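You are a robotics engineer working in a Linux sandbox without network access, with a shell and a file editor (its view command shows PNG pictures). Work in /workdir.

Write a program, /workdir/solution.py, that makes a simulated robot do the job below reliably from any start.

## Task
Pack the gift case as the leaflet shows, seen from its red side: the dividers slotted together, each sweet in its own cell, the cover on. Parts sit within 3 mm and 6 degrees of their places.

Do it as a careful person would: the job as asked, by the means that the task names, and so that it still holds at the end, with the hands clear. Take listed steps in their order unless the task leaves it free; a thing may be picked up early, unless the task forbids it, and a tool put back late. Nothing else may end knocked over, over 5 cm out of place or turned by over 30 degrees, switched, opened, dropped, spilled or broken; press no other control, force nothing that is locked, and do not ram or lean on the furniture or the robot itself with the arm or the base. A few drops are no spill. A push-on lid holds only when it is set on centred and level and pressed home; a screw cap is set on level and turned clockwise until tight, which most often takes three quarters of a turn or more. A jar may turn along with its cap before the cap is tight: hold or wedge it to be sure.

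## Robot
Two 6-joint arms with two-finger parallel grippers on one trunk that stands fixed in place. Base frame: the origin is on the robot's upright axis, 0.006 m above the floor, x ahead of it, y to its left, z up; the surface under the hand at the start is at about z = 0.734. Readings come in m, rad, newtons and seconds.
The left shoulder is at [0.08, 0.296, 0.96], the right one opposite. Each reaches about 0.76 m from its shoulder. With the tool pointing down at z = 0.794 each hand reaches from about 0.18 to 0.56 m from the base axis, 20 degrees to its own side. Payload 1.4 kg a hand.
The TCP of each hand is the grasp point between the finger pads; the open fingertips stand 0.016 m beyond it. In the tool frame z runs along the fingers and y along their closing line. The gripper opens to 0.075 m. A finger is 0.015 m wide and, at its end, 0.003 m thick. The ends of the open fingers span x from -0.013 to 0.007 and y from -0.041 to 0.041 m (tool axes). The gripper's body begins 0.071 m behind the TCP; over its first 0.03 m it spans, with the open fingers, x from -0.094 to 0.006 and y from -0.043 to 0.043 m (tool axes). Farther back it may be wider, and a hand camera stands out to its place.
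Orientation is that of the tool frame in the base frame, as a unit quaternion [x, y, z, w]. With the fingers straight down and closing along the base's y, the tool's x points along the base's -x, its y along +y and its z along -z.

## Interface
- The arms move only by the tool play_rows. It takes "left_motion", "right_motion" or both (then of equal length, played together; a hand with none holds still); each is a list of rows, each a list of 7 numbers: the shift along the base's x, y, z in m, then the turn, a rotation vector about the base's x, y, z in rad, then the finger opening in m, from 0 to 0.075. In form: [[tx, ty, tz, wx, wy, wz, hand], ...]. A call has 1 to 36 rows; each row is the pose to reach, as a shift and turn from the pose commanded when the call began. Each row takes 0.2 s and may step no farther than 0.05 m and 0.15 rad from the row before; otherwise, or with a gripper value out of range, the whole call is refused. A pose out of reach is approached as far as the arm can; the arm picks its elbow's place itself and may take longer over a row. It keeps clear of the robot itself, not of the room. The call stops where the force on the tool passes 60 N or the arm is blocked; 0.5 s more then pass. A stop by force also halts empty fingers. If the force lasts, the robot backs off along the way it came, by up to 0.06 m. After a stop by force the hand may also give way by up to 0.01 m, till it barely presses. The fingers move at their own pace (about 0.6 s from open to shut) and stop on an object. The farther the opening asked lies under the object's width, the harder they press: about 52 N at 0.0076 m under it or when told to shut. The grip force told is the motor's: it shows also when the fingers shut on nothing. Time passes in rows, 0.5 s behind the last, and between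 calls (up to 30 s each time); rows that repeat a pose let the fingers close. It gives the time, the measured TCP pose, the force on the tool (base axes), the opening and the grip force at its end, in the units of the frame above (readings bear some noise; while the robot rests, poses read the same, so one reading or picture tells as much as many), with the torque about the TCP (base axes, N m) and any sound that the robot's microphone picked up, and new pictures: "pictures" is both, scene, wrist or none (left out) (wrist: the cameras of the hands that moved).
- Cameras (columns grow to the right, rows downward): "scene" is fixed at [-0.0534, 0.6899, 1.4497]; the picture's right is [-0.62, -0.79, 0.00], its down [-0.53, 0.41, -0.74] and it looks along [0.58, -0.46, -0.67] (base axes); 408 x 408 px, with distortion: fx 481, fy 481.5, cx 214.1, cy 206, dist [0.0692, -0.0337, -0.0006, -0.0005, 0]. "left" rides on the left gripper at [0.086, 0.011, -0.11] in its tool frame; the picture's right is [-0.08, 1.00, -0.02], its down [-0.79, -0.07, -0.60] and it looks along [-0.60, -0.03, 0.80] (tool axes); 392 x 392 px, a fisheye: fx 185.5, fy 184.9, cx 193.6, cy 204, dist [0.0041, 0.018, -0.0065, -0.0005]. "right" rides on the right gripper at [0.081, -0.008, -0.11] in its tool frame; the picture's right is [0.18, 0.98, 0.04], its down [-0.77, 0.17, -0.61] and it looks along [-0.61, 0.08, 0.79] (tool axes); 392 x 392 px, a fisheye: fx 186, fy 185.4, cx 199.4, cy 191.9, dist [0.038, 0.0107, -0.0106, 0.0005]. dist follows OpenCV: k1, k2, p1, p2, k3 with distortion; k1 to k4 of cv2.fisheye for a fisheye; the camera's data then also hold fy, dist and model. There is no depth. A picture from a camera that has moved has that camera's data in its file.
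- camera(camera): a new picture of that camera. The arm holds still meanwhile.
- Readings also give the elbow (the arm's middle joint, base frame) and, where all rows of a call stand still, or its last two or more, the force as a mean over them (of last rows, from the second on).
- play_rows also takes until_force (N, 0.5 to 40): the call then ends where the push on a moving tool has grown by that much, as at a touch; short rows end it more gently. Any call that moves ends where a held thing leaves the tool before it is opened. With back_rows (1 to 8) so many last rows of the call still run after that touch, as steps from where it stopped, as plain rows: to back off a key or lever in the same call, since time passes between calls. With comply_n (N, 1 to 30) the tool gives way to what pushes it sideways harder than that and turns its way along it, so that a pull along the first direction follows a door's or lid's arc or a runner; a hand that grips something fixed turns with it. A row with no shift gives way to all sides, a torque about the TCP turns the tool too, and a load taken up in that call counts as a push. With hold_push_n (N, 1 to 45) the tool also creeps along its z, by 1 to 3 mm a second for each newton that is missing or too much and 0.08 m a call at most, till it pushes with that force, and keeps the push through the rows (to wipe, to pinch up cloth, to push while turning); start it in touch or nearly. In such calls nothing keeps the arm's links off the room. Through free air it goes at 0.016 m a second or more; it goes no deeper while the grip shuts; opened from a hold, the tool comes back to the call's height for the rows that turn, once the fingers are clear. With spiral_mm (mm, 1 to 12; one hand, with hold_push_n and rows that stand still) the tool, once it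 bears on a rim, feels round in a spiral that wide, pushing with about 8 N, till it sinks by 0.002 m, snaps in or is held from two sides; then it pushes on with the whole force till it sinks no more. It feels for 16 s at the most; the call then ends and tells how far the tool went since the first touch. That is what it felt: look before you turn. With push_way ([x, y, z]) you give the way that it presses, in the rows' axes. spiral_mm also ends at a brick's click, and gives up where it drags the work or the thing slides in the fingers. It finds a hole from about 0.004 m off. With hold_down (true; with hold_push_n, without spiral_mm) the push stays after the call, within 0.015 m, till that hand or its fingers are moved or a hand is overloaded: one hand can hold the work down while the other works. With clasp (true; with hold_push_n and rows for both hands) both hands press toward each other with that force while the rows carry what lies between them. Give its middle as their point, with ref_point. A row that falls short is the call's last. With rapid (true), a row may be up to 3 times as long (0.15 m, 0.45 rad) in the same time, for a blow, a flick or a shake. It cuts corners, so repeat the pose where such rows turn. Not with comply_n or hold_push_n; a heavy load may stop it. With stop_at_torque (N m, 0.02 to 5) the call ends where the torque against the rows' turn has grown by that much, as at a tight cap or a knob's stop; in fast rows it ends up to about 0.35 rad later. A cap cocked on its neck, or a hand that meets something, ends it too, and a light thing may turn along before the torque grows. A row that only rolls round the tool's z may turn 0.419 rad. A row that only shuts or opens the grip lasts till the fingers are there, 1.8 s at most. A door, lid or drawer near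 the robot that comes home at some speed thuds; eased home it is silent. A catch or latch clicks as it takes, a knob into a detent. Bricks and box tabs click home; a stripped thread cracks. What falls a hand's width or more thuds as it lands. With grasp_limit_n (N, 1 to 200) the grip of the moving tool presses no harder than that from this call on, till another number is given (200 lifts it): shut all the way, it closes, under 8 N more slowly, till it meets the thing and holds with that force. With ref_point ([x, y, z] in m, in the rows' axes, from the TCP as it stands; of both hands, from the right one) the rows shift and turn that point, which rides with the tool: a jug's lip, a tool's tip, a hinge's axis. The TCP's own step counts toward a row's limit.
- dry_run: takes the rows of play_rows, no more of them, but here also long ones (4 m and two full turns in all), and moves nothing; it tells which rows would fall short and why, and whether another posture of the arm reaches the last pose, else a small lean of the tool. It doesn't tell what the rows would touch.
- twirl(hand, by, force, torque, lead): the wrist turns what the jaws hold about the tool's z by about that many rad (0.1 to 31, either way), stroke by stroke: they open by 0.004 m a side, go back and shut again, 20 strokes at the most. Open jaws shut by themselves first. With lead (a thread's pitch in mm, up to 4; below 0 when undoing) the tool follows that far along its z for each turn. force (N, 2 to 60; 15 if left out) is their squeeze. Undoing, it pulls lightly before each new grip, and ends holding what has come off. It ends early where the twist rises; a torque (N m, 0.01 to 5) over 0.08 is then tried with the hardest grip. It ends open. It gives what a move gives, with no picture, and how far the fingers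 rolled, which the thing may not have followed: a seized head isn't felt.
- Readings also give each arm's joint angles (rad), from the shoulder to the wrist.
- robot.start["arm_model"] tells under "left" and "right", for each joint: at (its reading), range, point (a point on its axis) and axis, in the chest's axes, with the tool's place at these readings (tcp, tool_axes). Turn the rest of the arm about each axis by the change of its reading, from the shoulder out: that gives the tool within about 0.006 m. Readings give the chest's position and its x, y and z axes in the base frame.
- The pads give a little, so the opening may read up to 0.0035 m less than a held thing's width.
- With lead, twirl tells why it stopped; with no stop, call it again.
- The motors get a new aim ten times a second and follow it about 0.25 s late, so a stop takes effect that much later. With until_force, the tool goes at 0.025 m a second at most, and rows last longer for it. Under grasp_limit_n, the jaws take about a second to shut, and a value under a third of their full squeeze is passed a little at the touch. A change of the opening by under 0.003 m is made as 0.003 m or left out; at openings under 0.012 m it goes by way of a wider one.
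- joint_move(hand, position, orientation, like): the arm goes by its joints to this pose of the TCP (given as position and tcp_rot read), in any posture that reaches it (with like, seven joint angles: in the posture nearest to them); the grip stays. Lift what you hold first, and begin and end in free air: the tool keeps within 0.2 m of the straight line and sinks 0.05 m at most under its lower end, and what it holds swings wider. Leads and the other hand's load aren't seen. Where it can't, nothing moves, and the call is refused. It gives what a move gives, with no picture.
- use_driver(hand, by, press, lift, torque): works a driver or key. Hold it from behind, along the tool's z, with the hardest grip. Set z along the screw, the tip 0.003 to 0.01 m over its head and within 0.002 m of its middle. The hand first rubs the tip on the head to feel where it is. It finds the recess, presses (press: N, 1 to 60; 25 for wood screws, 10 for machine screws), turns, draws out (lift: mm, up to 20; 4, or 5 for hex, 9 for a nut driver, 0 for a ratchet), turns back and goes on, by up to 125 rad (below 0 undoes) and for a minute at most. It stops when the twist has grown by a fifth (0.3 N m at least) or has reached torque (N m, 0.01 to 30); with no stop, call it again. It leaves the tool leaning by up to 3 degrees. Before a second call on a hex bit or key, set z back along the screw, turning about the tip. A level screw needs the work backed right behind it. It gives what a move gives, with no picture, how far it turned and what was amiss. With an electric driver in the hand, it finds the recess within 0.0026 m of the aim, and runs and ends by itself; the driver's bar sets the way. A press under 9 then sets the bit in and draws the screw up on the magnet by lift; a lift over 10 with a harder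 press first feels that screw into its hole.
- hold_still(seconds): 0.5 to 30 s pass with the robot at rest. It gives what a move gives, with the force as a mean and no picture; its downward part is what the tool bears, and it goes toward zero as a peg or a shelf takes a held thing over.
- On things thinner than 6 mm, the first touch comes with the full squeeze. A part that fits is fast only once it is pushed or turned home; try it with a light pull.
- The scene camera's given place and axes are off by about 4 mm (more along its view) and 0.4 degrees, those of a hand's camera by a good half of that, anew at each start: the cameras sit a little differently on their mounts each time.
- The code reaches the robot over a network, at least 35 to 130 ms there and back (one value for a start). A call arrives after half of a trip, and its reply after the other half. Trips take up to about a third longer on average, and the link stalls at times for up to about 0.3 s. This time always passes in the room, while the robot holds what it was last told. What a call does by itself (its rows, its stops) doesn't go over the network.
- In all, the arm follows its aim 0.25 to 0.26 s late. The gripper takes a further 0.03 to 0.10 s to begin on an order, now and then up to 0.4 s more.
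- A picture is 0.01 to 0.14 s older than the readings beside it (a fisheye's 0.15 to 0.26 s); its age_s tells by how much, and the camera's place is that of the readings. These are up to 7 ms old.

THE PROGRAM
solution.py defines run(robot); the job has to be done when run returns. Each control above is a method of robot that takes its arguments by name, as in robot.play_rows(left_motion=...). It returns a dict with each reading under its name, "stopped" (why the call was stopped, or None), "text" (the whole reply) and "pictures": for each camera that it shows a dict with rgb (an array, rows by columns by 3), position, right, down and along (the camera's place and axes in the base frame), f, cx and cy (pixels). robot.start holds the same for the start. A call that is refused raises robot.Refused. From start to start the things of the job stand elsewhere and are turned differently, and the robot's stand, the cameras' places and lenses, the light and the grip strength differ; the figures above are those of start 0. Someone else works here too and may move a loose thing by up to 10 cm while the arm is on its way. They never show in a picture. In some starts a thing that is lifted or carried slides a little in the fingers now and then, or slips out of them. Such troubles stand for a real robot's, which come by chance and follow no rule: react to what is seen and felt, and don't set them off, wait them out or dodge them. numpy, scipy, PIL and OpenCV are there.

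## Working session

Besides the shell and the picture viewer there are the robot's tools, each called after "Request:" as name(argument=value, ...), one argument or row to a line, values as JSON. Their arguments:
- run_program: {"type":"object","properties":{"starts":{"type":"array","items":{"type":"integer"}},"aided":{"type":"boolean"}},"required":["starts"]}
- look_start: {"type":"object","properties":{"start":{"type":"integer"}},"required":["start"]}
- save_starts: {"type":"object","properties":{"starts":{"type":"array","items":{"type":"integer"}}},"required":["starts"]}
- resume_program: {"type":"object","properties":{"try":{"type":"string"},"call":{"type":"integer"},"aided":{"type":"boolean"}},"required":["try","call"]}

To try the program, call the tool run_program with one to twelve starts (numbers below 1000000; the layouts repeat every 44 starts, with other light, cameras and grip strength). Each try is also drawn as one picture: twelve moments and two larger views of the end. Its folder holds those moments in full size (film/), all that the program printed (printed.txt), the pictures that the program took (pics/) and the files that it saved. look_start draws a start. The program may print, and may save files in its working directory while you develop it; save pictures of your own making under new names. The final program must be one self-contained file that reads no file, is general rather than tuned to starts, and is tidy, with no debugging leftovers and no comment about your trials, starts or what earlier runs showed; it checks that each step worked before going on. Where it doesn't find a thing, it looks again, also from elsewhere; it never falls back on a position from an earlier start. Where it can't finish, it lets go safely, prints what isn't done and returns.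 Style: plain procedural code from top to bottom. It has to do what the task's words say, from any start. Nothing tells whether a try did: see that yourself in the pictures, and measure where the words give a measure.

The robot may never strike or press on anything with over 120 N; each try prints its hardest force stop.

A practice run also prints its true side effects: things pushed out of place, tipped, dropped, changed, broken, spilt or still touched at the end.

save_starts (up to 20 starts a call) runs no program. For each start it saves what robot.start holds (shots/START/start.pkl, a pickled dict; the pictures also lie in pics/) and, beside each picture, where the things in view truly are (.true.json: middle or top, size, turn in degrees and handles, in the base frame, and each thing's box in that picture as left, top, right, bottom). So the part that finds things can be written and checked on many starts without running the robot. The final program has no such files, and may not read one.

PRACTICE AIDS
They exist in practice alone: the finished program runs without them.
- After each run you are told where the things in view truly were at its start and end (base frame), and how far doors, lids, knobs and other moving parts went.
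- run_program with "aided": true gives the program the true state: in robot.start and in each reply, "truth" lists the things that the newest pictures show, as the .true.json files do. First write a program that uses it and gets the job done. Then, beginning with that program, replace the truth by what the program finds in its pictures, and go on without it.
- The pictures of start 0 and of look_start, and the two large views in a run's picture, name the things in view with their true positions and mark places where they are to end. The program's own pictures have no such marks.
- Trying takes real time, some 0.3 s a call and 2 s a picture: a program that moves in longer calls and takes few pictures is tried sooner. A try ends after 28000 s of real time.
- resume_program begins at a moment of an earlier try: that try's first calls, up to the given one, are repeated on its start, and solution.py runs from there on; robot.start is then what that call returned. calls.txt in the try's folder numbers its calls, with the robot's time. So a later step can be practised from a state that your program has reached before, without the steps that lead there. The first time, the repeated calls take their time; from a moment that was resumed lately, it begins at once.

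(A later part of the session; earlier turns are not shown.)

```bash
cd /workdir && cat src/30_edges.py src/40_estimate.py src/50_motion.py
```

```text
# ---------------------------------------------------------------- fitting shapes to the edges in a picture

def prepare(picture, mount=None, opening=0.075):
    """Adds hue, brightness and a mask of the pixels that neither the lens rim nor the hand takes up."""
    view = dict(picture, image=picture["rgb"].astype(np.float32))
    height, width = view["image"].shape[:2]
    hidden = np.zeros((height, width), np.uint8)
    hidden[[0, -1]] = hidden[:, [0, -1]] = 1
    if mount is not None:
        v, u = np.mgrid[:height, :width]
        hidden[np.hypot(u - view["cx"], v - view["cy"]) > LENS_RIM * view["f"]] = 1
        for corners in hand_solids(opening):
            paint(hidden, view, carry(inverse(mount), corners))
    view["free"] = (cv2.dilate(hidden, cv2.getStructuringElement(cv2.MORPH_ELLIPSE, (7, 7))) == 0).astype(np.float32)
    looks = looks_of(cv2.GaussianBlur(view["image"], (0, 0), 0.7))
    plain = looks[(view["free"] > 0) & (looks[..., 2] > 3.7) & (looks[..., 2] < 5.45) & (np.abs(looks[..., :2]).max(2) < 0.45)]
    grey = np.median(plain, 0) if len(plain) else np.array([0, 0, 4.8])
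    for reach in (0.12, 0.07, 0.05):
        near = plain[np.linalg.norm((plain - grey)[:, :2], axis=1) < reach]
        grey = np.median(near, 0) if len(near) else grey
    view["looks"], view["grey"] = (looks - grey).astype(np.float32), grey
    return view


def looks_of(colour):
    """Colours as log(red / green), log(blue / green) and log brightness."""
    return np.log(np.maximum(colour, 0) + 8) @ np.array([[1, 0, 1 / 3], [-1, -1, 1 / 3], [0, 1, 1 / 3]], np.float32)


LENS_RIM = 1.14


def paint(mask, view, corners):
    """Fills the outline of a convex solid, given by its corners in the camera's axes."""
    share = np.linspace(0, 0.5, 4)[:, None, None, None]
    points = (corners[:, None] * (1 - share) + corners[None] * share).reshape(-1, 3)
    outline = cv2.convexHull(project(view, points).astype(np.float32))
    cv2.fillConvexPoly(mask, outline.round().astype(np.int32), 1)


def cast(model, origin, directions):
    """For each ray: how far along it the model is hit, and on what (twice the material, plus 1 if upright)."""
    planes = model["planes"]
    depth = -(planes[..., :3] @ origin + planes[..., 3])
    slope = (directions @ planes[..., :3].reshape(-1, 3).T).reshape(len(directions), *depth.shape) + 1e-15
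    t = depth / slope
    entering = np.where(slope < 0, t, -np.inf)
    enter, leave = entering.max(2), np.where(slope > 0, t, np.inf).min(2)
    enter = np.where((enter < leave) & (enter > 0), enter, np.inf)
    ray, which = np.arange(len(directions)), enter.argmin(1)
    hit = np.isfinite(enter[ray, which])
    upright = planes[which, entering[ray, which].argmax(1), 2] < 0.5
    return enter[ray, which], np.where(hit, 2 * model["materials"][which] + upright, 2 * model["around"])


def visible_edges(view, model, T, apart=1.5):
    """The edge points of a model, at pose T in the camera's axes, that show, with the looks of their two sides."""
    eye = inverse(T)[:3, 3]
    X, tangents = model["points"], model["tangents"]
    keep = sample(view["free"], project(view, carry(T, X))) > 0.99
    keep[keep] = cast(model, eye, X[keep] - eye)[0] > 0.9995
    X, tangents = X[keep], tangents[keep]
    sight = X - eye
    pixel = unit(np.cross(sight, tangents)) * np.linalg.norm(sight, axis=1, keepdims=True) / view["f"]
    faces = np.array([cast(model, eye, sight + k * pixel)[1] for k in (-apart, -0.05, 0.05, apart)])
    same = (np.diff(MATERIALS[np.divmod(faces, 2)], axis=0) == 0).all(2)
    uv = project(view, carry(T, X))
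    along = unit(project(view, carry(T, X + 0.1 * MM * tangents)) - uv)
    normal = along[:, ::-1] * [-1, 1]
    normal *= np.sign(((project(view, carry(T, X + pixel)) - uv) * normal).sum(1, keepdims=True))
    thin = (faces[1:3] // 2 == BAND).any(0) & (faces[[0, 3]] // 2 != BAND).all(0)
    edges = {"points": X, "normal": normal, "thin": thin, "alone": thin | same[0] & same[2], "sides": faces[[0, 3]].T}
    return chosen(edges, ~same[1] & (faces // 2 != OTHER).all(0))


def chosen(edges, keep):
    return {key: value[keep] for key, value in edges.items()}


def profiles(image, uv, normal, offsets):
    along = normal[:, None, ::-1] * [-1, 1]
    line = uv[:, None] + offsets[:, None] * normal[:, None]
    return sum(sample(image, line + k * along, cv2.INTER_CUBIC) for k in (-1.5, -0.5, 0.5, 1.5)) / 4


def edge_candidates(view, edges, T, reach, most):
    """The colour steps (for thin edges, yellow lines) along each normal: their offsets in pixels and how well they suit."""
    uv, normal = project(view, carry(T, edges["points"])), edges["normal"]
    offsets = np.arange(-reach - 2, reach + 2.1, 0.5)
    colour = profiles(view["image"], uv, normal, offsets)
    step = np.linalg.norm(colour[:, 4:-2] - colour[:, 2:-4] + (colour[:, 5:-1] - colour[:, 1:-5]) / 2, axis=2) / 2
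    seen, thin = looks_of(colour) - view["grey"], edges["thin"][:, None]
    step = np.where(thin, (seen[:, :-6, 1] + seen[:, 6:, 1]) / 2 - seen[:, 3:-3, 1], step)
    a, b, c = step[:, :-2], step[:, 1:-1], step[:, 2:]
    place = offsets[4:-4] + 0.5 * np.clip(0.5 * (a - c) / np.minimum(a - 2 * b + c, -1e-9), -1, 1)
    strength = np.where((b >= a) & (b > c) & (b > 0), b, 0) / np.where(thin, 0.04, 2 + 0.07 * colour[:, 4:-4].mean(2))
    before, after = seen[:, 1:-7], seen[:, 7:-1]
    looks, spread = MATERIALS[np.divmod(edges["sides"], 2)], MATERIALS[edges["sides"] // 2, 2]
    change = (looks[:, 1] - looks[:, 0])[:, None]
    weight = change / np.array([0.1, 0.15, 0.3]) ** 2 * (spread.sum(1) < 1.1)[:, None]
    rise = ((after - before) * weight).sum(2) / ((change * weight).sum(2) + 0.5)
    odd = sum((((side - looks[:, None, k]) / spread[:, None, k])[..., :2] ** 2).sum(2)
              for k, side in enumerate((before, after)))
    free = sample(view["free"], uv[:, None] + place[..., None] * normal[:, None])
    merit = strength ** 2 / (1 + strength ** 2) * np.clip((thin | ~weight.any(2)) + rise / 0.5, 0, 1) / (1 + (odd / 6) ** 2) * free
    best = np.argsort(-merit, axis=1)[:, :most]
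    return np.take_along_axis(place, best, 1), np.take_along_axis(merit, best, 1)


def edge_slopes(view, edges, T):
    """How far each edge moves along its normal, in pixels, per shift and turn of the model."""
    P = carry(T, edges["points"])
    uv = project(view, P)
    slope = np.stack([((project(view, P + 1e-5 * T[:3, k]) - uv) * edges["normal"]).sum(1) for k in range(3)], 1) / 1e-5
    return np.c_[slope, np.cross(edges["points"], slope)]


def settle(x, J, place, merit, stiffness, prior, widths):
    """Draws each of many trial motions x toward the edge candidates near it; gives them with their scores."""
    outer = (J[:, :, None] * J[:, None, :]).reshape(len(J), -1)
    place, merit = place.astype(np.float32), merit.astype(np.float32)
    for width in widths:
        miss = place - (x @ J.T).astype(np.float32)[:, :, None]
        near = merit * np.exp(-0.5 * (miss / width) ** 2)
        total = near.sum(2)
        gain = EDGE_WEIGHT / (total + 0.3) / (0.5 * width) ** 2
        information = ((gain * total) @ outer).reshape(len(x), len(prior), len(prior))
        pull = (gain * (near * miss).sum(2)) @ J + (prior - x) @ stiffness
        x = x + np.linalg.solve(information + stiffness, pull[..., None])[..., 0]
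    score = 4 * EDGE_WEIGHT * near.max(2).sum(1) - 0.5 * (((x - prior) @ stiffness) * (x - prior)).sum(1)
    return x, score, information, near.max(2)


EDGE_WEIGHT = 0.1


def leeway(shift_by, turn_by, about=(0, 0, 0)):
    """The weight for a pose that may be off by so much shift, and so much turn about the given point."""
    A = np.eye(6)
    A[:3, 3:] = np.cross(np.eye(3), about).T
    A /= np.r_[np.ones(3) * shift_by, np.ones(3) * turn_by][:, None]
    return A.T @ A


def fit_pose(view, model, expected, stiffness):
    """The model's pose in the camera's axes, how well it is fixed, and the share of its edges that were found."""
    random, T, reach = np.random.default_rng(0), expected, None
    for stage in range(4):
        edges = visible_edges(view, model, T)
        count = len(edges["points"])
        edges = chosen(edges, edges["alone"] if stage == 3 else random.permutation(count)[:200])
        if len(edges["points"]) < 8:
            return {"pose": T, "information": np.zeros((6, 6)), "share": 0.0}
        J, prior = edge_slopes(view, edges, T), to_six(inverse(T) @ expected)
        if stage == 0:
            reach = np.clip(np.ceil(2.5 * np.sqrt((J * np.linalg.solve(stiffness, J.T).T).sum(1).mean())), 6, 36)
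        else:
            reach = (0, 10, 7, 2)[stage]
        place, merit = edge_candidates(view, edges, T, reach, 4 if stage < 3 else 2)
        x, hops = np.zeros((1, 6)), ((reach / 2, 4), (4, 3), (2.5,), ())[stage]
        for hop in hops:
            root = np.linalg.cholesky(np.linalg.inv(stiffness + 6 * J.T @ J / len(J) / hop ** 2))
            x = np.r_[x, x[random.integers(len(x), size=60)] + random.normal(size=(60, 6)) @ root.T]
            x, score, _, _ = settle(x, J, place, merit, stiffness, prior, np.geomspace(max(hop / 2.5, 1), 0.8, 6))
            x = x[np.argsort(-score)[:3]]
        x, _, information, near = settle(x[:1], J, place, merit, stiffness, prior, [0.8] * 3 + [0.6] * 3)
        T = T @ from_six(x[0])
    share = np.mean(near[0] > 0.2) * (model["around"] != CLUTTER or shows_colour(view, model, T))
    return {"pose": T, "information": information[0], "share": share, "edges": edges, "near": near[0]}


def shows_colour(view, model, T):
    """Any clutter may pass for the outline of a sweet, so the hue of its kind has to show within it too."""
    hue = np.median(sample(view["looks"], project(view, carry(T, lathe([(6, 21)]) * MM))), 0)[:2] * [2, 1]
    wanted = MATERIALS[model["materials"][0], 0, :2] * [2, 1]
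    return hue @ wanted > 0.55 * wanted @ wanted


def depth_doubt(model, T):
    """The outline of a sweet is soft, so its apparent size tells little of how far away it is."""
    sight = np.r_[inverse(T)[:3, 3] - model["points"].mean(0), 0, 0, 0] * 0.025 * (model["around"] == CLUTTER)
    return np.outer(sight, sight)


# ---------------------------------------------------------------- one Kalman filter for the arms' errors and the things' places

# Each arm has 18 entries: the misplacement of its base, its joints' offsets, and their passing play and flex.
# Each thing has 4: x, y, height over the table and heading. "item" is the sweet or cover that is being worked on.
HANDS = ("left", "right")
SLOT = {"left": 0, "right": 18, "size": 36, "table": 37, "case": 38, "rack": 42, "item": 46}
BACKLASH = np.array([0.125, 0, 0, 0, 0.05, 0]) * DEG
SLACK = np.array([0.08, 0.08, 0.12, 0.2, 0.12, 0.12]) * DEG
WORKPLACE = shift(0.5, 0, 0.734)


def begin(robot):
    """The record of all that is known about the robot and the job."""
    start = robot.start
    arm_spread = np.r_[np.array([7, 7, 5]) * MM, np.array([0.4, 0.5, 0.3, 0.4, 0.5, 0.5, 2, 1.5, 3]) * DEG, SLACK]
    job = {"robot": robot, "state": np.zeros(50), "doubt": np.diag(np.r_[arm_spread, arm_spread, 0.05, 0.01, np.zeros(12)] ** 2)}
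    job["state"][[SLOT["size"], SLOT["table"]]] = 1, WORKPLACE[2, 3]
    for hand in HANDS:
        links, tool = arm_links(start, hand), read_pose(start, hand)
        job[hand] = {"links": links, "aim": tool, "synced": True, "joints": joints_for(links, tool)[0],
                     "opening": 0.075, "width": start[hand + "_grip_width"], "load": [],
                     "mount": inverse(tool) @ camera_pose(start["pictures"][hand])}
    return job


def read_pose(reply, hand):
    return pose(Rotation.from_quat(reply[hand + "_tcp_rot"]).as_matrix(), reply[hand + "_position"])


def note_readings(job, reply):
    """Takes in new readings; the farther an arm has moved, the less is known of its play and flex."""
    for hand in HANDS:
        arm, k = job[hand], SLOT[hand] + 12 + np.arange(6)
        joints = joints_for(arm["links"], read_pose(reply, hand))[0]
        moved = joints - arm["joints"]
        arm["joints"], arm["width"] = joints, reply[hand + "_grip_width"]
        kept = np.exp(-np.linalg.norm(moved) / 0.8 - np.abs(moved) / (0.3 * DEG) * (BACKLASH > 0))
        play = np.clip(job["state"][k] - moved, np.minimum(-BACKLASH, kept * job["state"][k]), np.maximum(BACKLASH, kept * job["state"][k]))
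        job["state"][k] = np.where(BACKLASH > 0, play, kept * job["state"][k])
        job["doubt"][k] *= kept[:, None]
        job["doubt"][:, k] *= kept
        job["doubt"][k, k] += (1 - kept ** 2) * SLACK ** 2


def suppose(job, thing, place, spread):
    """Forgets where a thing was, and starts anew from a rough place."""
    k = SLOT[thing] + np.arange(4)
    job["state"][k] = place
    job["doubt"][k] = job["doubt"][:, k] = 0
    job["doubt"][k, k] = np.square(spread)


def place_of(job, thing):
    return job["state"][SLOT[thing]:SLOT[thing] + 4].copy()


def mm(job):
    """The length in m of one mm of the shapes."""
    return job["state"][SLOT["size"]] * MM


def thing_pose(job, thing, state=None):
    state = job["state"] if state is None else state
    x, y, z, yaw = state.T[SLOT[thing]:SLOT[thing] + 4]
    return shift(x, y, z + state.T[SLOT["table"]]) @ spin("z", yaw)


def on(job, thing, T):
    """A pose given in a thing's own axes and mm, in the base frame."""
    return thing_pose(job, thing) @ pose(T[..., :3, :3], T[..., :3, 3] * mm(job))


def arm_errors(state, hand):
    own = state[..., SLOT[hand]:SLOT[hand] + 18]
    return WORKPLACE @ from_six(own) @ inverse(WORKPLACE), own[..., 6:12] + own[..., 12:]


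def tool_pose(job, hand, joints=None, state=None):
    """Where the tool truly is at these joint readings."""
    base, offsets = arm_errors(job["state"] if state is None else state, hand)
    return base @ tool_at(job[hand]["links"], (job[hand]["joints"] if joints is None else joints) + offsets)


def joints_at(job, hand, T):
    """The joint readings at which the tool truly has this pose, and the room left there."""
    links = job[hand]["links"]
    base, offsets = arm_errors(job["state"], hand)
    q, room = joints_for(links, inverse(base) @ T)
    q = q - offsets
    return q, np.minimum(room, 0.2 * np.minimum(q - links["low"], links["high"] - q).min(-1))


def eye_pose(job, view, state=None):
    return tool_pose(job, view["hand"], view["joints"], state) @ job[view["hand"]]["mount"]


def pixels(job, view, points):
    return project(view, carry(inverse(eye_pose(job, view)), points))


def locate(job, view, thing, model, least=0.35):
    """Fits a thing's model to the newest view and, if it is found there, corrects the estimates."""
    states = job["state"] + 1e-5 * np.eye(len(job["state"]) + 1, len(job["state"]), -1)
    seen = inverse(eye_pose(job, view, states)) @ thing_pose(job, thing, states)
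    seen[:, :3, 3] /= states[:, [SLOT["size"]]]
    H = to_six(inverse(seen[0]) @ seen[1:]).T / 1e-5
    doubt = H @ job["doubt"] @ H.T + depth_doubt(model, seen[0])
    stiffness, loose = (np.linalg.inv(doubt + np.linalg.inv(leeway(a * MM, b * DEG))) for a, b in ((0.25, 0.1), (1.2, 0.3)))
    fit = fit_pose(view, model, seen[0], loose)
    DEBUG(job, view, fit, seen[0], thing)
    if fit["share"] >= least:
        gain, left = job["doubt"] @ H.T @ stiffness, np.linalg.inv(stiffness + fit["information"])
        learnt = np.linalg.inv(stiffness) - left
        job["state"] += gain @ left @ (loose + fit["information"]) @ to_six(inverse(seen[0]) @ fit["pose"])
        job["doubt"] -= gain @ (learnt + learnt.T) / 2 @ gain.T
    return fit["share"] >= least


# ---------------------------------------------------------------- moving and looking

# How far a joint's aim may lead it without moving it (rad), and the torque that it gives for more lead (N m / rad).
FRICTION = np.array([0.003, 0.008, 0.008, 0.008, 0.004, 0.004])
JOINT_STIFFNESS = np.array([80, 80, 80, 10, 10, 10])


class Trouble(Exception):
    """A step could not be done."""


def rows_of(arm, poses, openings):
    aim = arm["aim"]
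    turns = turn_vector(poses[:, :3, :3] @ aim[:3, :3].T)
    return np.c_[poses[:, :3, 3] - aim[:3, 3], turns, np.clip(openings, 0, 0.075)].tolist()


def play(job, hand, path, opening=None, **options):
    """Moves a hand through these joint readings, one row each. Tells whether it got to the end."""
    arm, links = job[hand], job[hand]["links"]
    low = np.maximum(links["low"], [-9, -9, links["crank"] + 0.1, -9, -9, -9])
    poses = tool_at(links, np.clip(np.r_[path, path[-1:]], low + 0.003, links["high"] - 0.003))
    openings = np.broadcast_to(arm["opening"] if opening is None else opening, len(path))
    openings = np.r_[openings, openings[-1]]
    for part in np.array_split(np.arange(len(poses)), (len(poses) + 35) // 36):
        reply = job["robot"].play_rows(**{hand + "_motion": rows_of(arm, poses[part], openings[part])}, **options)
        note_readings(job, reply)
        DEBUG(job, hand, reply, poses[part[-1]])
        arm["aim"], arm["opening"] = poses[part[-1]], openings[part[-1]]
        if reply["stopped"] or "out of reach" in reply["text"]:
            arm["aim"], arm["synced"] = read_pose(reply, hand), False
            return False
    return True


def aimed_joints(job, hand):
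    return joints_for(job[hand]["links"], job[hand]["aim"])[0]


def aimed_pose(job, hand):
    return tool_pose(job, hand, aimed_joints(job, hand))


def between(A, B, step):
    """Poses along the straight way from A to B, at most a step apart."""
    way, spun = B[:3, 3] - A[:3, 3], turn_vector(B[:3, :3] @ A[:3, :3].T)
    count = int(max(np.linalg.norm(way), 0.3 * np.linalg.norm(spun)) / step) + 1
    share = np.arange(1, count + 1)[:, None] / count
    return pose(turn(share * spun) @ A[:3, :3], A[:3, 3] + share * way)


def glide(job, hand, targets, step=0.012, **options):
    """Moves the tool along straight lines through the target poses."""
    corners = [aimed_pose(job, hand), *targets]
    poses = np.concatenate([between(A, B, step) for A, B in zip(corners, corners[1:])])
    return play(job, hand, joints_at(job, hand, poses)[0], **options)


def ease(job, hand, target):
    """Goes on slowly to a pose, leading the joints by as much as they trail now."""
    lead = aimed_joints(job, hand) - job[hand]["joints"]
    return play(job, hand, joints_at(job, hand, between(tool_pose(job, hand), target, 0.004))[0] + lead)


def rise(job, hand, height, step=0.006):
    return glide(job, hand, [shift(z=height) @ tool_pose(job, hand)], step)


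def grip(job, hand, opening, rows=4, **options):
    """Opens or shuts the fingers with the arm at rest, and gives the width that they reach."""
    play(job, hand, np.tile(aimed_joints(job, hand), (rows, 1)), opening, **options)
    return job[hand]["width"]


def let_go(job, hand, opening):
    """Takes the strain out of the joints, opens the fingers and draws them up."""
    arm = job[hand]
    eased = np.clip(aimed_joints(job, hand), arm["joints"] - FRICTION, arm["joints"] + FRICTION)
    play(job, hand, np.linspace(aimed_joints(job, hand), eased, 3))
    grip(job, hand, opening)
    arm["load"] = []
    rise(job, hand, 0.05)


def travel(job, hand, target, **options):
    """Swings the arm by its joints, through free air, without sinking on the way."""
    arm = job[hand]
    if not arm["synced"]:
        here = tool_at(arm["links"], arm["joints"])
        try:
            note_readings(job, job["robot"].joint_move(
                hand=hand, position=here[:3, 3].tolist(), orientation=Rotation.from_matrix(here[:3, :3]).as_quat().tolist(),
                like=np.insert(arm["joints"], 2, 0).tolist()))
            arm["aim"], arm["synced"] = here, True
        except job["robot"].Refused:
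            pass
    first, last = aimed_joints(job, hand), joints_at(job, hand, target)[0]
    sketch = tool_at(arm["links"], np.linspace(first, last, 11))
    count = int(15 * np.linalg.norm(to_six(inverse(sketch[:-1]) @ sketch[1:]) / np.repeat([0.042, 0.13], 3), axis=1).max()) + 2
    share = np.arange(1, count + 1) / count
    share = share ** 2 * (3 - 2 * share)
    path = first + share[:, None] * (last - first)
    poses = tool_at(arm["links"], path)
    poses[:, 2, 3] = np.maximum(poses[:, 2, 3], np.interp(share, [0, 1], sketch[[0, -1], 2, 3]))
    raised, room = joints_for(arm["links"], poses)
    return play(job, hand, np.where(room[:, None] > 0, raised, path), **options)


def steer(job, hand, target, within, tries=5):
    """Works the soft joints toward a pose until the tool is within so much of it, sideways, upward and in its turn."""
    for attempt in range(tries + 1):
        tool = tool_pose(job, hand)
        off = target[:3, 3] - tool[:3, 3]
        errors = np.hypot(*off[:2]), abs(off[2]), np.linalg.norm(to_six(inverse(tool) @ target)[3:])
        if np.all(np.less(errors, within)):
            return True
        wanted = joints_at(job, hand, target)[0]
        lead = np.clip(aimed_joints(job, hand) - wanted + 0.8 * (wanted - job[hand]["joints"]), -0.035, 0.035)
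        if attempt == tries or not play(job, hand, (wanted + lead)[None]):
            return False


def look(job, hand):
    """A new picture from a hand's camera."""
    arm = job[hand]
    view = prepare(job["robot"].camera(camera=hand)["pictures"][hand], arm["mount"], arm["width"])
    view.update(hand=hand, joints=arm["joints"])
    DEBUG(job, view)
    return view


def park(job, hand):
    side = 1 if hand == "left" else -1
    spot = shift(0.25, 0.45 * side, 1.0) @ pointing(0.5 * side)
    if np.linalg.norm((tool_pose(job, hand) - spot)[:3, 3]) > 0.03:
        travel(job, hand, spot)


def make_way(job, hand):
    job["working"] = hand
    park(job, "left" if hand == "right" else "right")


def viewpoint(job, hand, point, distance, swing, least_slant):
    """The tool pose within reach from which the camera looks most steeply at a point, clear of the fingers."""
    way = point - job[hand]["links"]["root"]
    slant, turned = (a.ravel() for a in np.meshgrid(np.arange(least_slant, 57, 4) * DEG, swing * np.array([1, 0.5, 0])))
    yaw = np.arctan2(way[1], way[0]) + turned
    eye = point + distance * np.c_[-np.sin(slant) * np.cos(yaw), -np.sin(slant) * np.sin(yaw), np.cos(slant)]
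    tools = shift(*eye.T) @ pointing(yaw, slant - 12 * DEG) @ shift(*-job[hand]["mount"][:3, 3])
    room = joints_at(job, hand, tools)[1]
    if room.max() < 0.004 and distance < 0.5:
        return viewpoint(job, hand, point, distance + 0.04, swing, least_slant)
    return tools[np.argmin(slant - np.abs(turned) - 1000 * np.minimum(room, 0.004))]


def past_load(job, view):
    """The view without the pixels that the thing in the hand takes up."""
    arm, hidden = job[view["hand"]], np.zeros(view["free"].shape, np.uint8)
    for corners in arm["load"]:
        paint(hidden, view, carry(inverse(arm["mount"]), corners))
    return dict(view, free=view["free"] * (1 - cv2.dilate(hidden, np.ones((5, 5), np.uint8))))


def fit_held(job, view, model, held, stiffness):
    """Fits a thing that is in or near the fingers; its poses are in tool axes."""
    mount, size = job[view["hand"]]["mount"], mm(job) / MM
    expected = inverse(mount) @ held
    expected[:3, 3] /= size
    loose = np.linalg.inv(np.linalg.inv(stiffness) + depth_doubt(model, expected))
    fit = fit_pose(view, model, expected, loose)
    DEBUG(job, view, fit, expected, "held")
    seen = expected @ from_six(np.linalg.solve(stiffness, loose @ to_six(inverse(expected) @ fit["pose"])))
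    return dict(fit, pose=mount @ pose(seen[:3, :3], seen[:3, 3] * size))
```

```bash
cd /workdir && cat src/80_sweets.py src/65_survey.py
```

```text
# ---------------------------------------------------------------- sweets

# Hard sweets feel some newtons more than the limit that is set, soft ones don't.
GRIP_LIMIT = {BEEHIVE: 1, JAM: 1, RUM: 1, PUNCH: 2.5, MARZIPAN: 2.5}
SAME_CELL = 0.014


def cell_point(job, cell):
    row, column = cell
    return on(job, "case", shift((row - 1) * CELL, (1 - column) * CELL, CASE_FLOOR))[:3, 3]


def sweet_hold(job, pitch):
    """The tool's pose from the foot of a sweet: low enough to hold it, high enough not to drag a divider up."""
    return shift(z=12.5 * mm(job) + 2 * MM) @ pointing(0, pitch) @ shift(z=2 * MM - FINGERTIP)


def clearance(job, sweet, tools, opening):
    """How far the fingers keep from the cells' walls and from the other sweets."""
    outline = [[x, side * (opening / 2 / MM + thick), 16 - up] for up, thick in ((0, 3), (8, 4), (16, 5), (24, 6.5), (32, 8), (48, 15))
               for x in (6, -up / 2, -6 - 0.9 * up) for side in (1, -1)]
    points = np.array(outline) * MM @ np.swapaxes(tools[..., :3, :3], -1, -2) + tools[..., None, :3, 3]
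    X = carry(inverse(thing_pose(job, "case")), points) / mm(job)
    square = abs(X[..., :2]).max(-1)
    aside = np.where(square < 1.5 * CELL, (CELL - DIVIDER_THICKNESS) / 2 - abs(wrap(X[..., :2], CELL)).max(-1), square - CASE_OUTER)
    gaps = [np.maximum(aside, X[..., 2] - CASE_TOP - 1)]
    for other in job["sweets"]:
        if other is not sweet:
            X = (points - other["point"]) / mm(job)
            gaps.append(np.maximum(np.hypot(X[..., 0], X[..., 1]) - SWEET_RADIUS, X[..., 2] - SWEET_HEIGHT))
    return np.min(gaps, (0, -1)) * mm(job)


def sweet_opening(job, point):
    return (41 if in_case(job, point) else 48) * mm(job)


def plan_sweet(job, sweet, source, goal, hands=HANDS):
    """The best way to carry a sweet upright between two points: its cost, the hand, its pitch and its yaw at both ends."""
    pitch, yaw = np.meshgrid(np.arange(0, 49, 4) * DEG, np.arange(-120, 121, 7.5) * DEG + place_of(job, "case")[3], indexing="ij")
    plans = []
    for hand in hands:
        costs = []
        for point in (source, goal):
            tools = shift(*point) @ spin("z", yaw) @ sweet_hold(job, pitch)
            joints, room = joints_at(job, hand, tools)
            room = np.minimum(room, joints_at(job, hand, shift(z=0.05) @ tools)[1])
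            tight = np.maximum(4 - clearance(job, sweet, tools, sweet_opening(job, point)) / MM, 0)
            twist = abs(joints[..., 4] - np.pi / 2) + 0.3 * abs(joints[..., 5])
            costs.append(0.15 * tight ** 2 + twist + 150 * np.maximum(0.03 - room, 0) + 2000 * (room < 0.006))
        if np.linalg.norm(goal - source) <= SAME_CELL:
            costs = [np.mean(costs, 0)] * 2
        total = costs[0].min(1) + costs[1].min(1) + ((pitch[:, 0] / DEG - 12) / 15) ** 2 + 2 * (hand != job["working"])
        best = total.argmin()
        plans.append((total[best], hand, pitch[best, 0], *(yaw[best, cost[best].argmin()] for cost in costs)))
    return min(plans)


def next_move(job, sweet, cell, hands=HANDS):
    """Where to carry a sweet next, and how: to its cell, or to an empty one from where the other hand can take it on."""
    source, goal = sweet["point"], cell_point(job, cell)
    plan = plan_sweet(job, sweet, source, goal, hands)
    moves = [(plan[0], goal, plan)]
    if plan[0] > 25:
        for between_cell in np.ndindex(3, 3):
            stop = cell_point(job, between_cell)
            if min(np.linalg.norm(other["point"] - stop) for other in job["sweets"]) > 0.03:
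                plan = plan_sweet(job, sweet, source, stop, hands)
                cost = plan[0] + plan_sweet(job, sweet, stop, goal)[0] + 10 * (job["order"][between_cell] == sweet["kind"])
                moves.append((cost, stop, plan))
    return min(moves, key=lambda move: move[0])


def spot_sweet(job, hand, sweet, model):
    """Looks down on a sweet and makes it the item. Tells whether it was found about where it should be."""
    expected = sweet["point"].copy()
    for distance, swing in ((0.18, 0), (0.2, 0.7), (0.28, -0.7)):
        view = look_at(job, hand, expected + [0, 0, 0.015], distance, swing)
        inside = in_case(job, expected)
        if inside:
            locate(job, view, "case", case_model(job))
        sweet["lost"] = True
        note_sweets(job, [view], centre=expected, reach=0.16)
        if sweet["lost"]:
            continue
        if np.linalg.norm(sweet["point"] - expected) > 0.025:
            return False
        floor = (CASE_FLOOR if inside else TRAY_FLOOR) * mm(job)
        suppose(job, "item", [*sweet["point"][:2], floor, 0], [3 * MM, 3 * MM, 0 if inside else 1 * MM, 0])
        if locate(job, view, "item", model, 0.55):
            sweet["point"] = thing_pose(job, "item")[:3, 3]
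            return True
    if sweet["lost"]:
        note_sweets(job, look_round(job))
    return False


def take_sweet(job, hand, sweet, model, yaw, pitch):
    """Grips the item softly; gives its pose in tool axes, or None."""
    def grasp(height):
        return shift(z=height) @ thing_pose(job, "item") @ spin("z", yaw) @ sweet_hold(job, pitch)

    def still_there():
        view = look(job, hand)
        if in_case(job, sweet["point"]):
            locate(job, view, "case", case_model(job))
        return locate(job, view, "item", model, 0.5)

    opening = sweet_opening(job, sweet["point"])
    travel(job, hand, grasp(0.055), opening=opening)
    glide(job, hand, [grasp(0.026)])
    if still_there():
        steer(job, hand, grasp(0.017), (1.2 * MM, 2.5 * MM, 1 * DEG), 3)
        ease(job, hand, grasp(0.001))
        if still_there() and (tool_pose(job, hand) - grasp(0))[2, 3] < 6 * MM:
            steer(job, hand, grasp(0), (1.2 * MM, 0.8 * MM, 1 * DEG), 3)
            DEBUG(job, "grasp", SIX(inverse(grasp(0)) @ tool_pose(job, hand))[:2], (tool_pose(job, hand) - grasp(0))[2, 3] / MM)
            if 24 * mm(job) < grip(job, hand, 0, 8, grasp_limit_n=GRIP_LIMIT[sweet["kind"]]) < 37 * mm(job):
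                held = inverse(tool_pose(job, hand)) @ thing_pose(job, "item") @ spin("z", yaw)
                return shift(y=-held[1, 3]) @ held
    let_go(job, hand, opening)
    return None


def watch_sweet(job, hand, model, held):
    """Looks at the sweet in the hand and at the case under it; gives its pose in tool axes."""
    view = look(job, hand)
    fit = fit_held(job, view, model, held, leeway(np.array([1, 0.4, 1.5]) * MM, np.array([0.2, 0.2, 0.01]) * DEG))
    held = fit["pose"] if fit["share"] > 0.5 else held
    job[hand]["load"] = [carry(held, lathe([(SWEET_RADIUS, 0), (SWEET_RADIUS, SWEET_HEIGHT)], 8) * mm(job))]
    locate(job, past_load(job, view), "case", case_model(job), 0.3)
    return held


def put_sweet(job, hand, sweet, model, held, goal, yaw):
    """Brings the gripped sweet to just over a point on the floor of the case, unless it slips out on the way."""
    def over(height):
        return shift(z=height) @ thing_pose(job, "case") @ spot @ inverse(held)

    def slipped():
        sweet["point"][:2] = (tool_pose(job, hand) @ held)[:2, 3]
        return job[hand]["width"] < 21 * mm(job)

    spot = inverse(thing_pose(job, "case")) @ shift(*goal) @ spin("z", yaw)
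    if np.linalg.norm(goal - sweet["point"]) > SAME_CELL:
        rise(job, hand, 0.055, 0.004)
        if slipped():
            return
        travel(job, hand, over(0.05))
        if slipped():
            return
        glide(job, hand, [over(0.036)], 0.004)
        held = watch_sweet(job, hand, model, held)
        steer(job, hand, over(0.025), (1.5 * MM, 3 * MM, 1 * DEG))
        if slipped():
            return
        ease(job, hand, over(0.006))
    else:
        steer(job, hand, over(0.004), (1 * MM, 1.5 * MM, 1.5 * DEG), 4)
    held = watch_sweet(job, hand, model, held)
    for height in (0.0025, 0.004):
        if slipped() or steer(job, hand, over(height), (0.6 * MM, 1.5 * MM, 1.5 * DEG), 4):
            break
    DEBUG(job, "now", SIX(inverse(over(0) @ held) @ tool_pose(job, hand) @ held))


def pack_sweet(job, cell, tolerance):
    """Brings a sweet of the right kind to a cell, and shifts it there until it is seen to stand in the middle."""
    kind = job["order"][cell]
    model = make_model(sweet_solids(kind), 3, CLUTTER)
    choice = [sweet for sweet in job["sweets"] if sweet["cell"] == cell]
    choice = choice or [sweet for sweet in job["sweets"] if sweet["kind"] == kind and sweet["cell"] is None]
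    sweet = min(choice, key=lambda sweet: next_move(job, sweet, cell)[0] + 500 * sweet["lost"])
    sweet["cell"] = cell
    for attempt in range(12):
        hand = next_move(job, sweet, cell)[2][1]
        if not spot_sweet(job, hand, sweet, model):
            continue
        off = np.linalg.norm((sweet["point"] - cell_point(job, cell))[:2])
        DEBUG(job, "result", cell, kind, (carry(inverse(thing_pose(job, "case")), sweet["point"]) / mm(job)).round(1), off / MM, NEAR(sweet["point"]))
        if off < tolerance:
            return
        tolerance = min(tolerance + 0.15 * MM * (off < SAME_CELL), 2.6 * MM)
        cost, goal, (_, _, pitch, yaw, goal_yaw) = next_move(job, sweet, cell, [hand])
        DEBUG(job, "plan", hand, cost, np.degrees([pitch, yaw, goal_yaw]), goal - cell_point(job, cell))
        held = take_sweet(job, hand, sweet, model, yaw, pitch) if cost < 1000 else None
        if held is not None:
            put_sweet(job, hand, sweet, model, held, goal, goal_yaw)
            let_go(job, hand, 35 * mm(job) + 5 * MM)
    raise Trouble("a sweet could not be found, reached or set in its cell")


# ---------------------------------------------------------------- getting to know the scene

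# Poses high over the table, from which the cameras take in all that the arms can reach: hand, x, y, yaw and pitch.
LOOKOUTS = [("left", 0.42, 0.3, 0, 0), ("left", 0.45, 0.33, 0, 28), ("right", 0.44, -0.03, 10, 18),
            ("right", 0.42, -0.3, 0, 0), ("right", 0.45, -0.33, 0, 28), ("left", 0.44, 0.05, -10, 18)]


def look_round(job, turned=0.0):
    views = []
    for hand in HANDS:
        park(job, hand)
    for hand, x, y, yaw, pitch in LOOKOUTS:
        travel(job, hand, shift(x, y, 1.0) @ pointing(yaw * DEG + turned, pitch * DEG), opening=0.075)
        views.append(look(job, hand))
    return views


def look_at(job, hand, point, distance, swing=0.0, slant=16):
    make_way(job, hand)
    travel(job, hand, viewpoint(job, hand, point, distance, swing, slant))
    return look(job, hand)


def calibrate_mount(job, hand, views):
    """Finds where the camera truly sits from the fingertips, which alone stay sharp in the mean of its pictures."""
    own, mount = [view for view in views if view["hand"] == hand], job[hand]["mount"]
    mean = prepare(dict(own[0], rgb=np.mean([view["rgb"] for view in own], 0)))
    fingers = make_model(fingertip_solids(job[hand]["width"] / MM), 1.5, ANYTHING)
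    fit = fit_pose(mean, fingers, inverse(mount), leeway(2.5 * MM, 0.15 * DEG, mount[:3, 3]))
    DEBUG(job, "mount", fit["share"], SIX(fit["pose"] @ mount))
    if fit["share"] > 0.4:
        job[hand]["mount"] = inverse(fit["pose"])


def rack_model(job):
    standing = [placed(divider_solids(material), slot_pose(slot)) for slot, material in job["racked"].items()]
    return make_model(sum(standing, rack_solids()))


def case_and_contents(job):
    solids = case_solids()
    for material, seat in (DIVIDER_SEATS[number] for number in job["packed"]):
        solids += placed(divider_solids(material), seat)
    for sweet in job["sweets"]:
        if in_case(job, sweet["point"]):
            solids.append((lathe([(19, 0), (19, 26)], 8) + carry(inverse(thing_pose(job, "case")), sweet["point"]) / mm(job), OTHER))
    return solids


def case_model(job):
    return make_model(case_and_contents(job))


def in_case(job, point):
    return abs(carry(inverse(thing_pose(job, "case")), point)[:2]).max() < CASE_OUTER * mm(job)


def find(job, views, thing, model, **where):
    """Searches the views for the case or the rack, and tells whether its model fits at one of the likeliest places."""
    for score, x, y, yaw in search(job, views, thing, most=2, **where):
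        DEBUG(job, "find", thing, score, x, y, yaw)
        if score > 0.45:
            suppose(job, thing, [x, y, 0, yaw], [0.012, 0.012, 0, 4 * DEG])
            if any(locate(job, view, thing, model, 0.45) for view in by_steepness(job, views, thing_pose(job, thing)[:3, 3])[:2]):
                return True
    return False


def steepness(job, view, point):
    """The sine of the angle at which a view looks down on a point, or 0 if the point is hidden there."""
    free = sample(view["free"], pixels(job, view, point + lathe([(0, 20), (12, 20)], 4) * MM))
    return free.min() * unit(eye_pose(job, view)[:3, 3] - point)[2]


def by_steepness(job, views, point):
    return sorted(views, key=lambda view: -steepness(job, view, point))


def read_order(job):
    """Looks out over the table, this way and that, until the packing card can be read."""
    for hand, side in (("right", 1), ("left", -1)):
        make_way(job, hand)
        for y, yaw, pitch in ((-0.03, 5, 58), (-0.15, -10, 55), (0.05, 25, 55), (-0.25, 0, 45), (-0.3, -30, 55)):
            travel(job, hand, shift(0.5, side * y, 1.0) @ pointing(side * yaw * DEG, pitch * DEG))
            order = read_card(look(job, hand))
            if order is not None:
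                return order
    raise Trouble("the packing card can't be read")


def note_sweets(job, views, **where):
    """Matches the sweets that show in these views with those on record; any that is missing is marked as lost."""
    for kind in SYMBOLS:
        sweets = [sweet for sweet in job["sweets"] if sweet["kind"] == kind]
        places = search(job, views, kind, most=len(sweets) + 1, **where)
        merits = np.zeros((len(sweets), len(places) + len(sweets)))
        for merit, sweet in zip(merits, sweets):
            moved = np.linalg.norm(places[:, 1:3] - sweet["point"][:2], axis=1)
            inside = not where or abs(sweet["point"] - where["centre"])[:2].max() < where["reach"] - 0.01
            sweet["lost"] |= inside and max(steepness(job, view, sweet["point"]) for view in views) > 0.6
            merit[:] = 0.25 if sweet["lost"] else 0.3
            merit[:len(places)] = places[:, 0] - (moved > 0.015) * (0.15 + 0.2 * moved if sweet["lost"] else 9)
        for sweet, k in zip(sweets, linear_sum_assignment(-merits)[1]):
            if k < len(places) and sweet["lost"]:
                DEBUG(job, "sweet", kind, places[k, 0], (places[k, 1:3] - sweet["point"][:2]) / MM)
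                sweet["point"][:2], sweet["lost"] = places[k, 1:3], False


def survey(job):
    """Finds all the parts and the packing order, and learns the errors of both arms from views of the case."""
    job.update(packed=set(), sweets=[], racked={})
    views = look_round(job)
    for hand in HANDS:
        calibrate_mount(job, hand, views)
    for turned in (0.4, -0.4, None):
        if any(find(job, [view], "case", case_model(job)) for view in views[::-1]):
            break
        if turned is None:
            raise Trouble("the case is not to be found")
        views = look_round(job, turned)
    for hand in HANDS:
        for distance, swing in ((0.27, 0), (0.19, 1), (0.19, -1)):
            locate(job, look_at(job, hand, thing_pose(job, "case")[:3, 3], distance, swing), "case", case_model(job))
    job["order"] = read_order(job)
    table = job["state"][SLOT["table"]]
    tray = np.median([search(job, views, kind)[0, 1:3] for kind in SYMBOLS], 0)
    job["sweets"] = [{"kind": kind, "point": np.r_[tray, table + TRAY_FLOOR * mm(job)], "lost": True, "cell": None}
                     for kind in job["order"].ravel()]
    note_sweets(job, views)
    _, x, y, yaw = search(job, views, "rack")[0]
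    suppose(job, "rack", [x, y, 0, yaw], [0.012, 0.012, 0, 4 * DEG])
    job["cover"] = np.r_[search(job, views, "cover")[0, 1:3], table]
```

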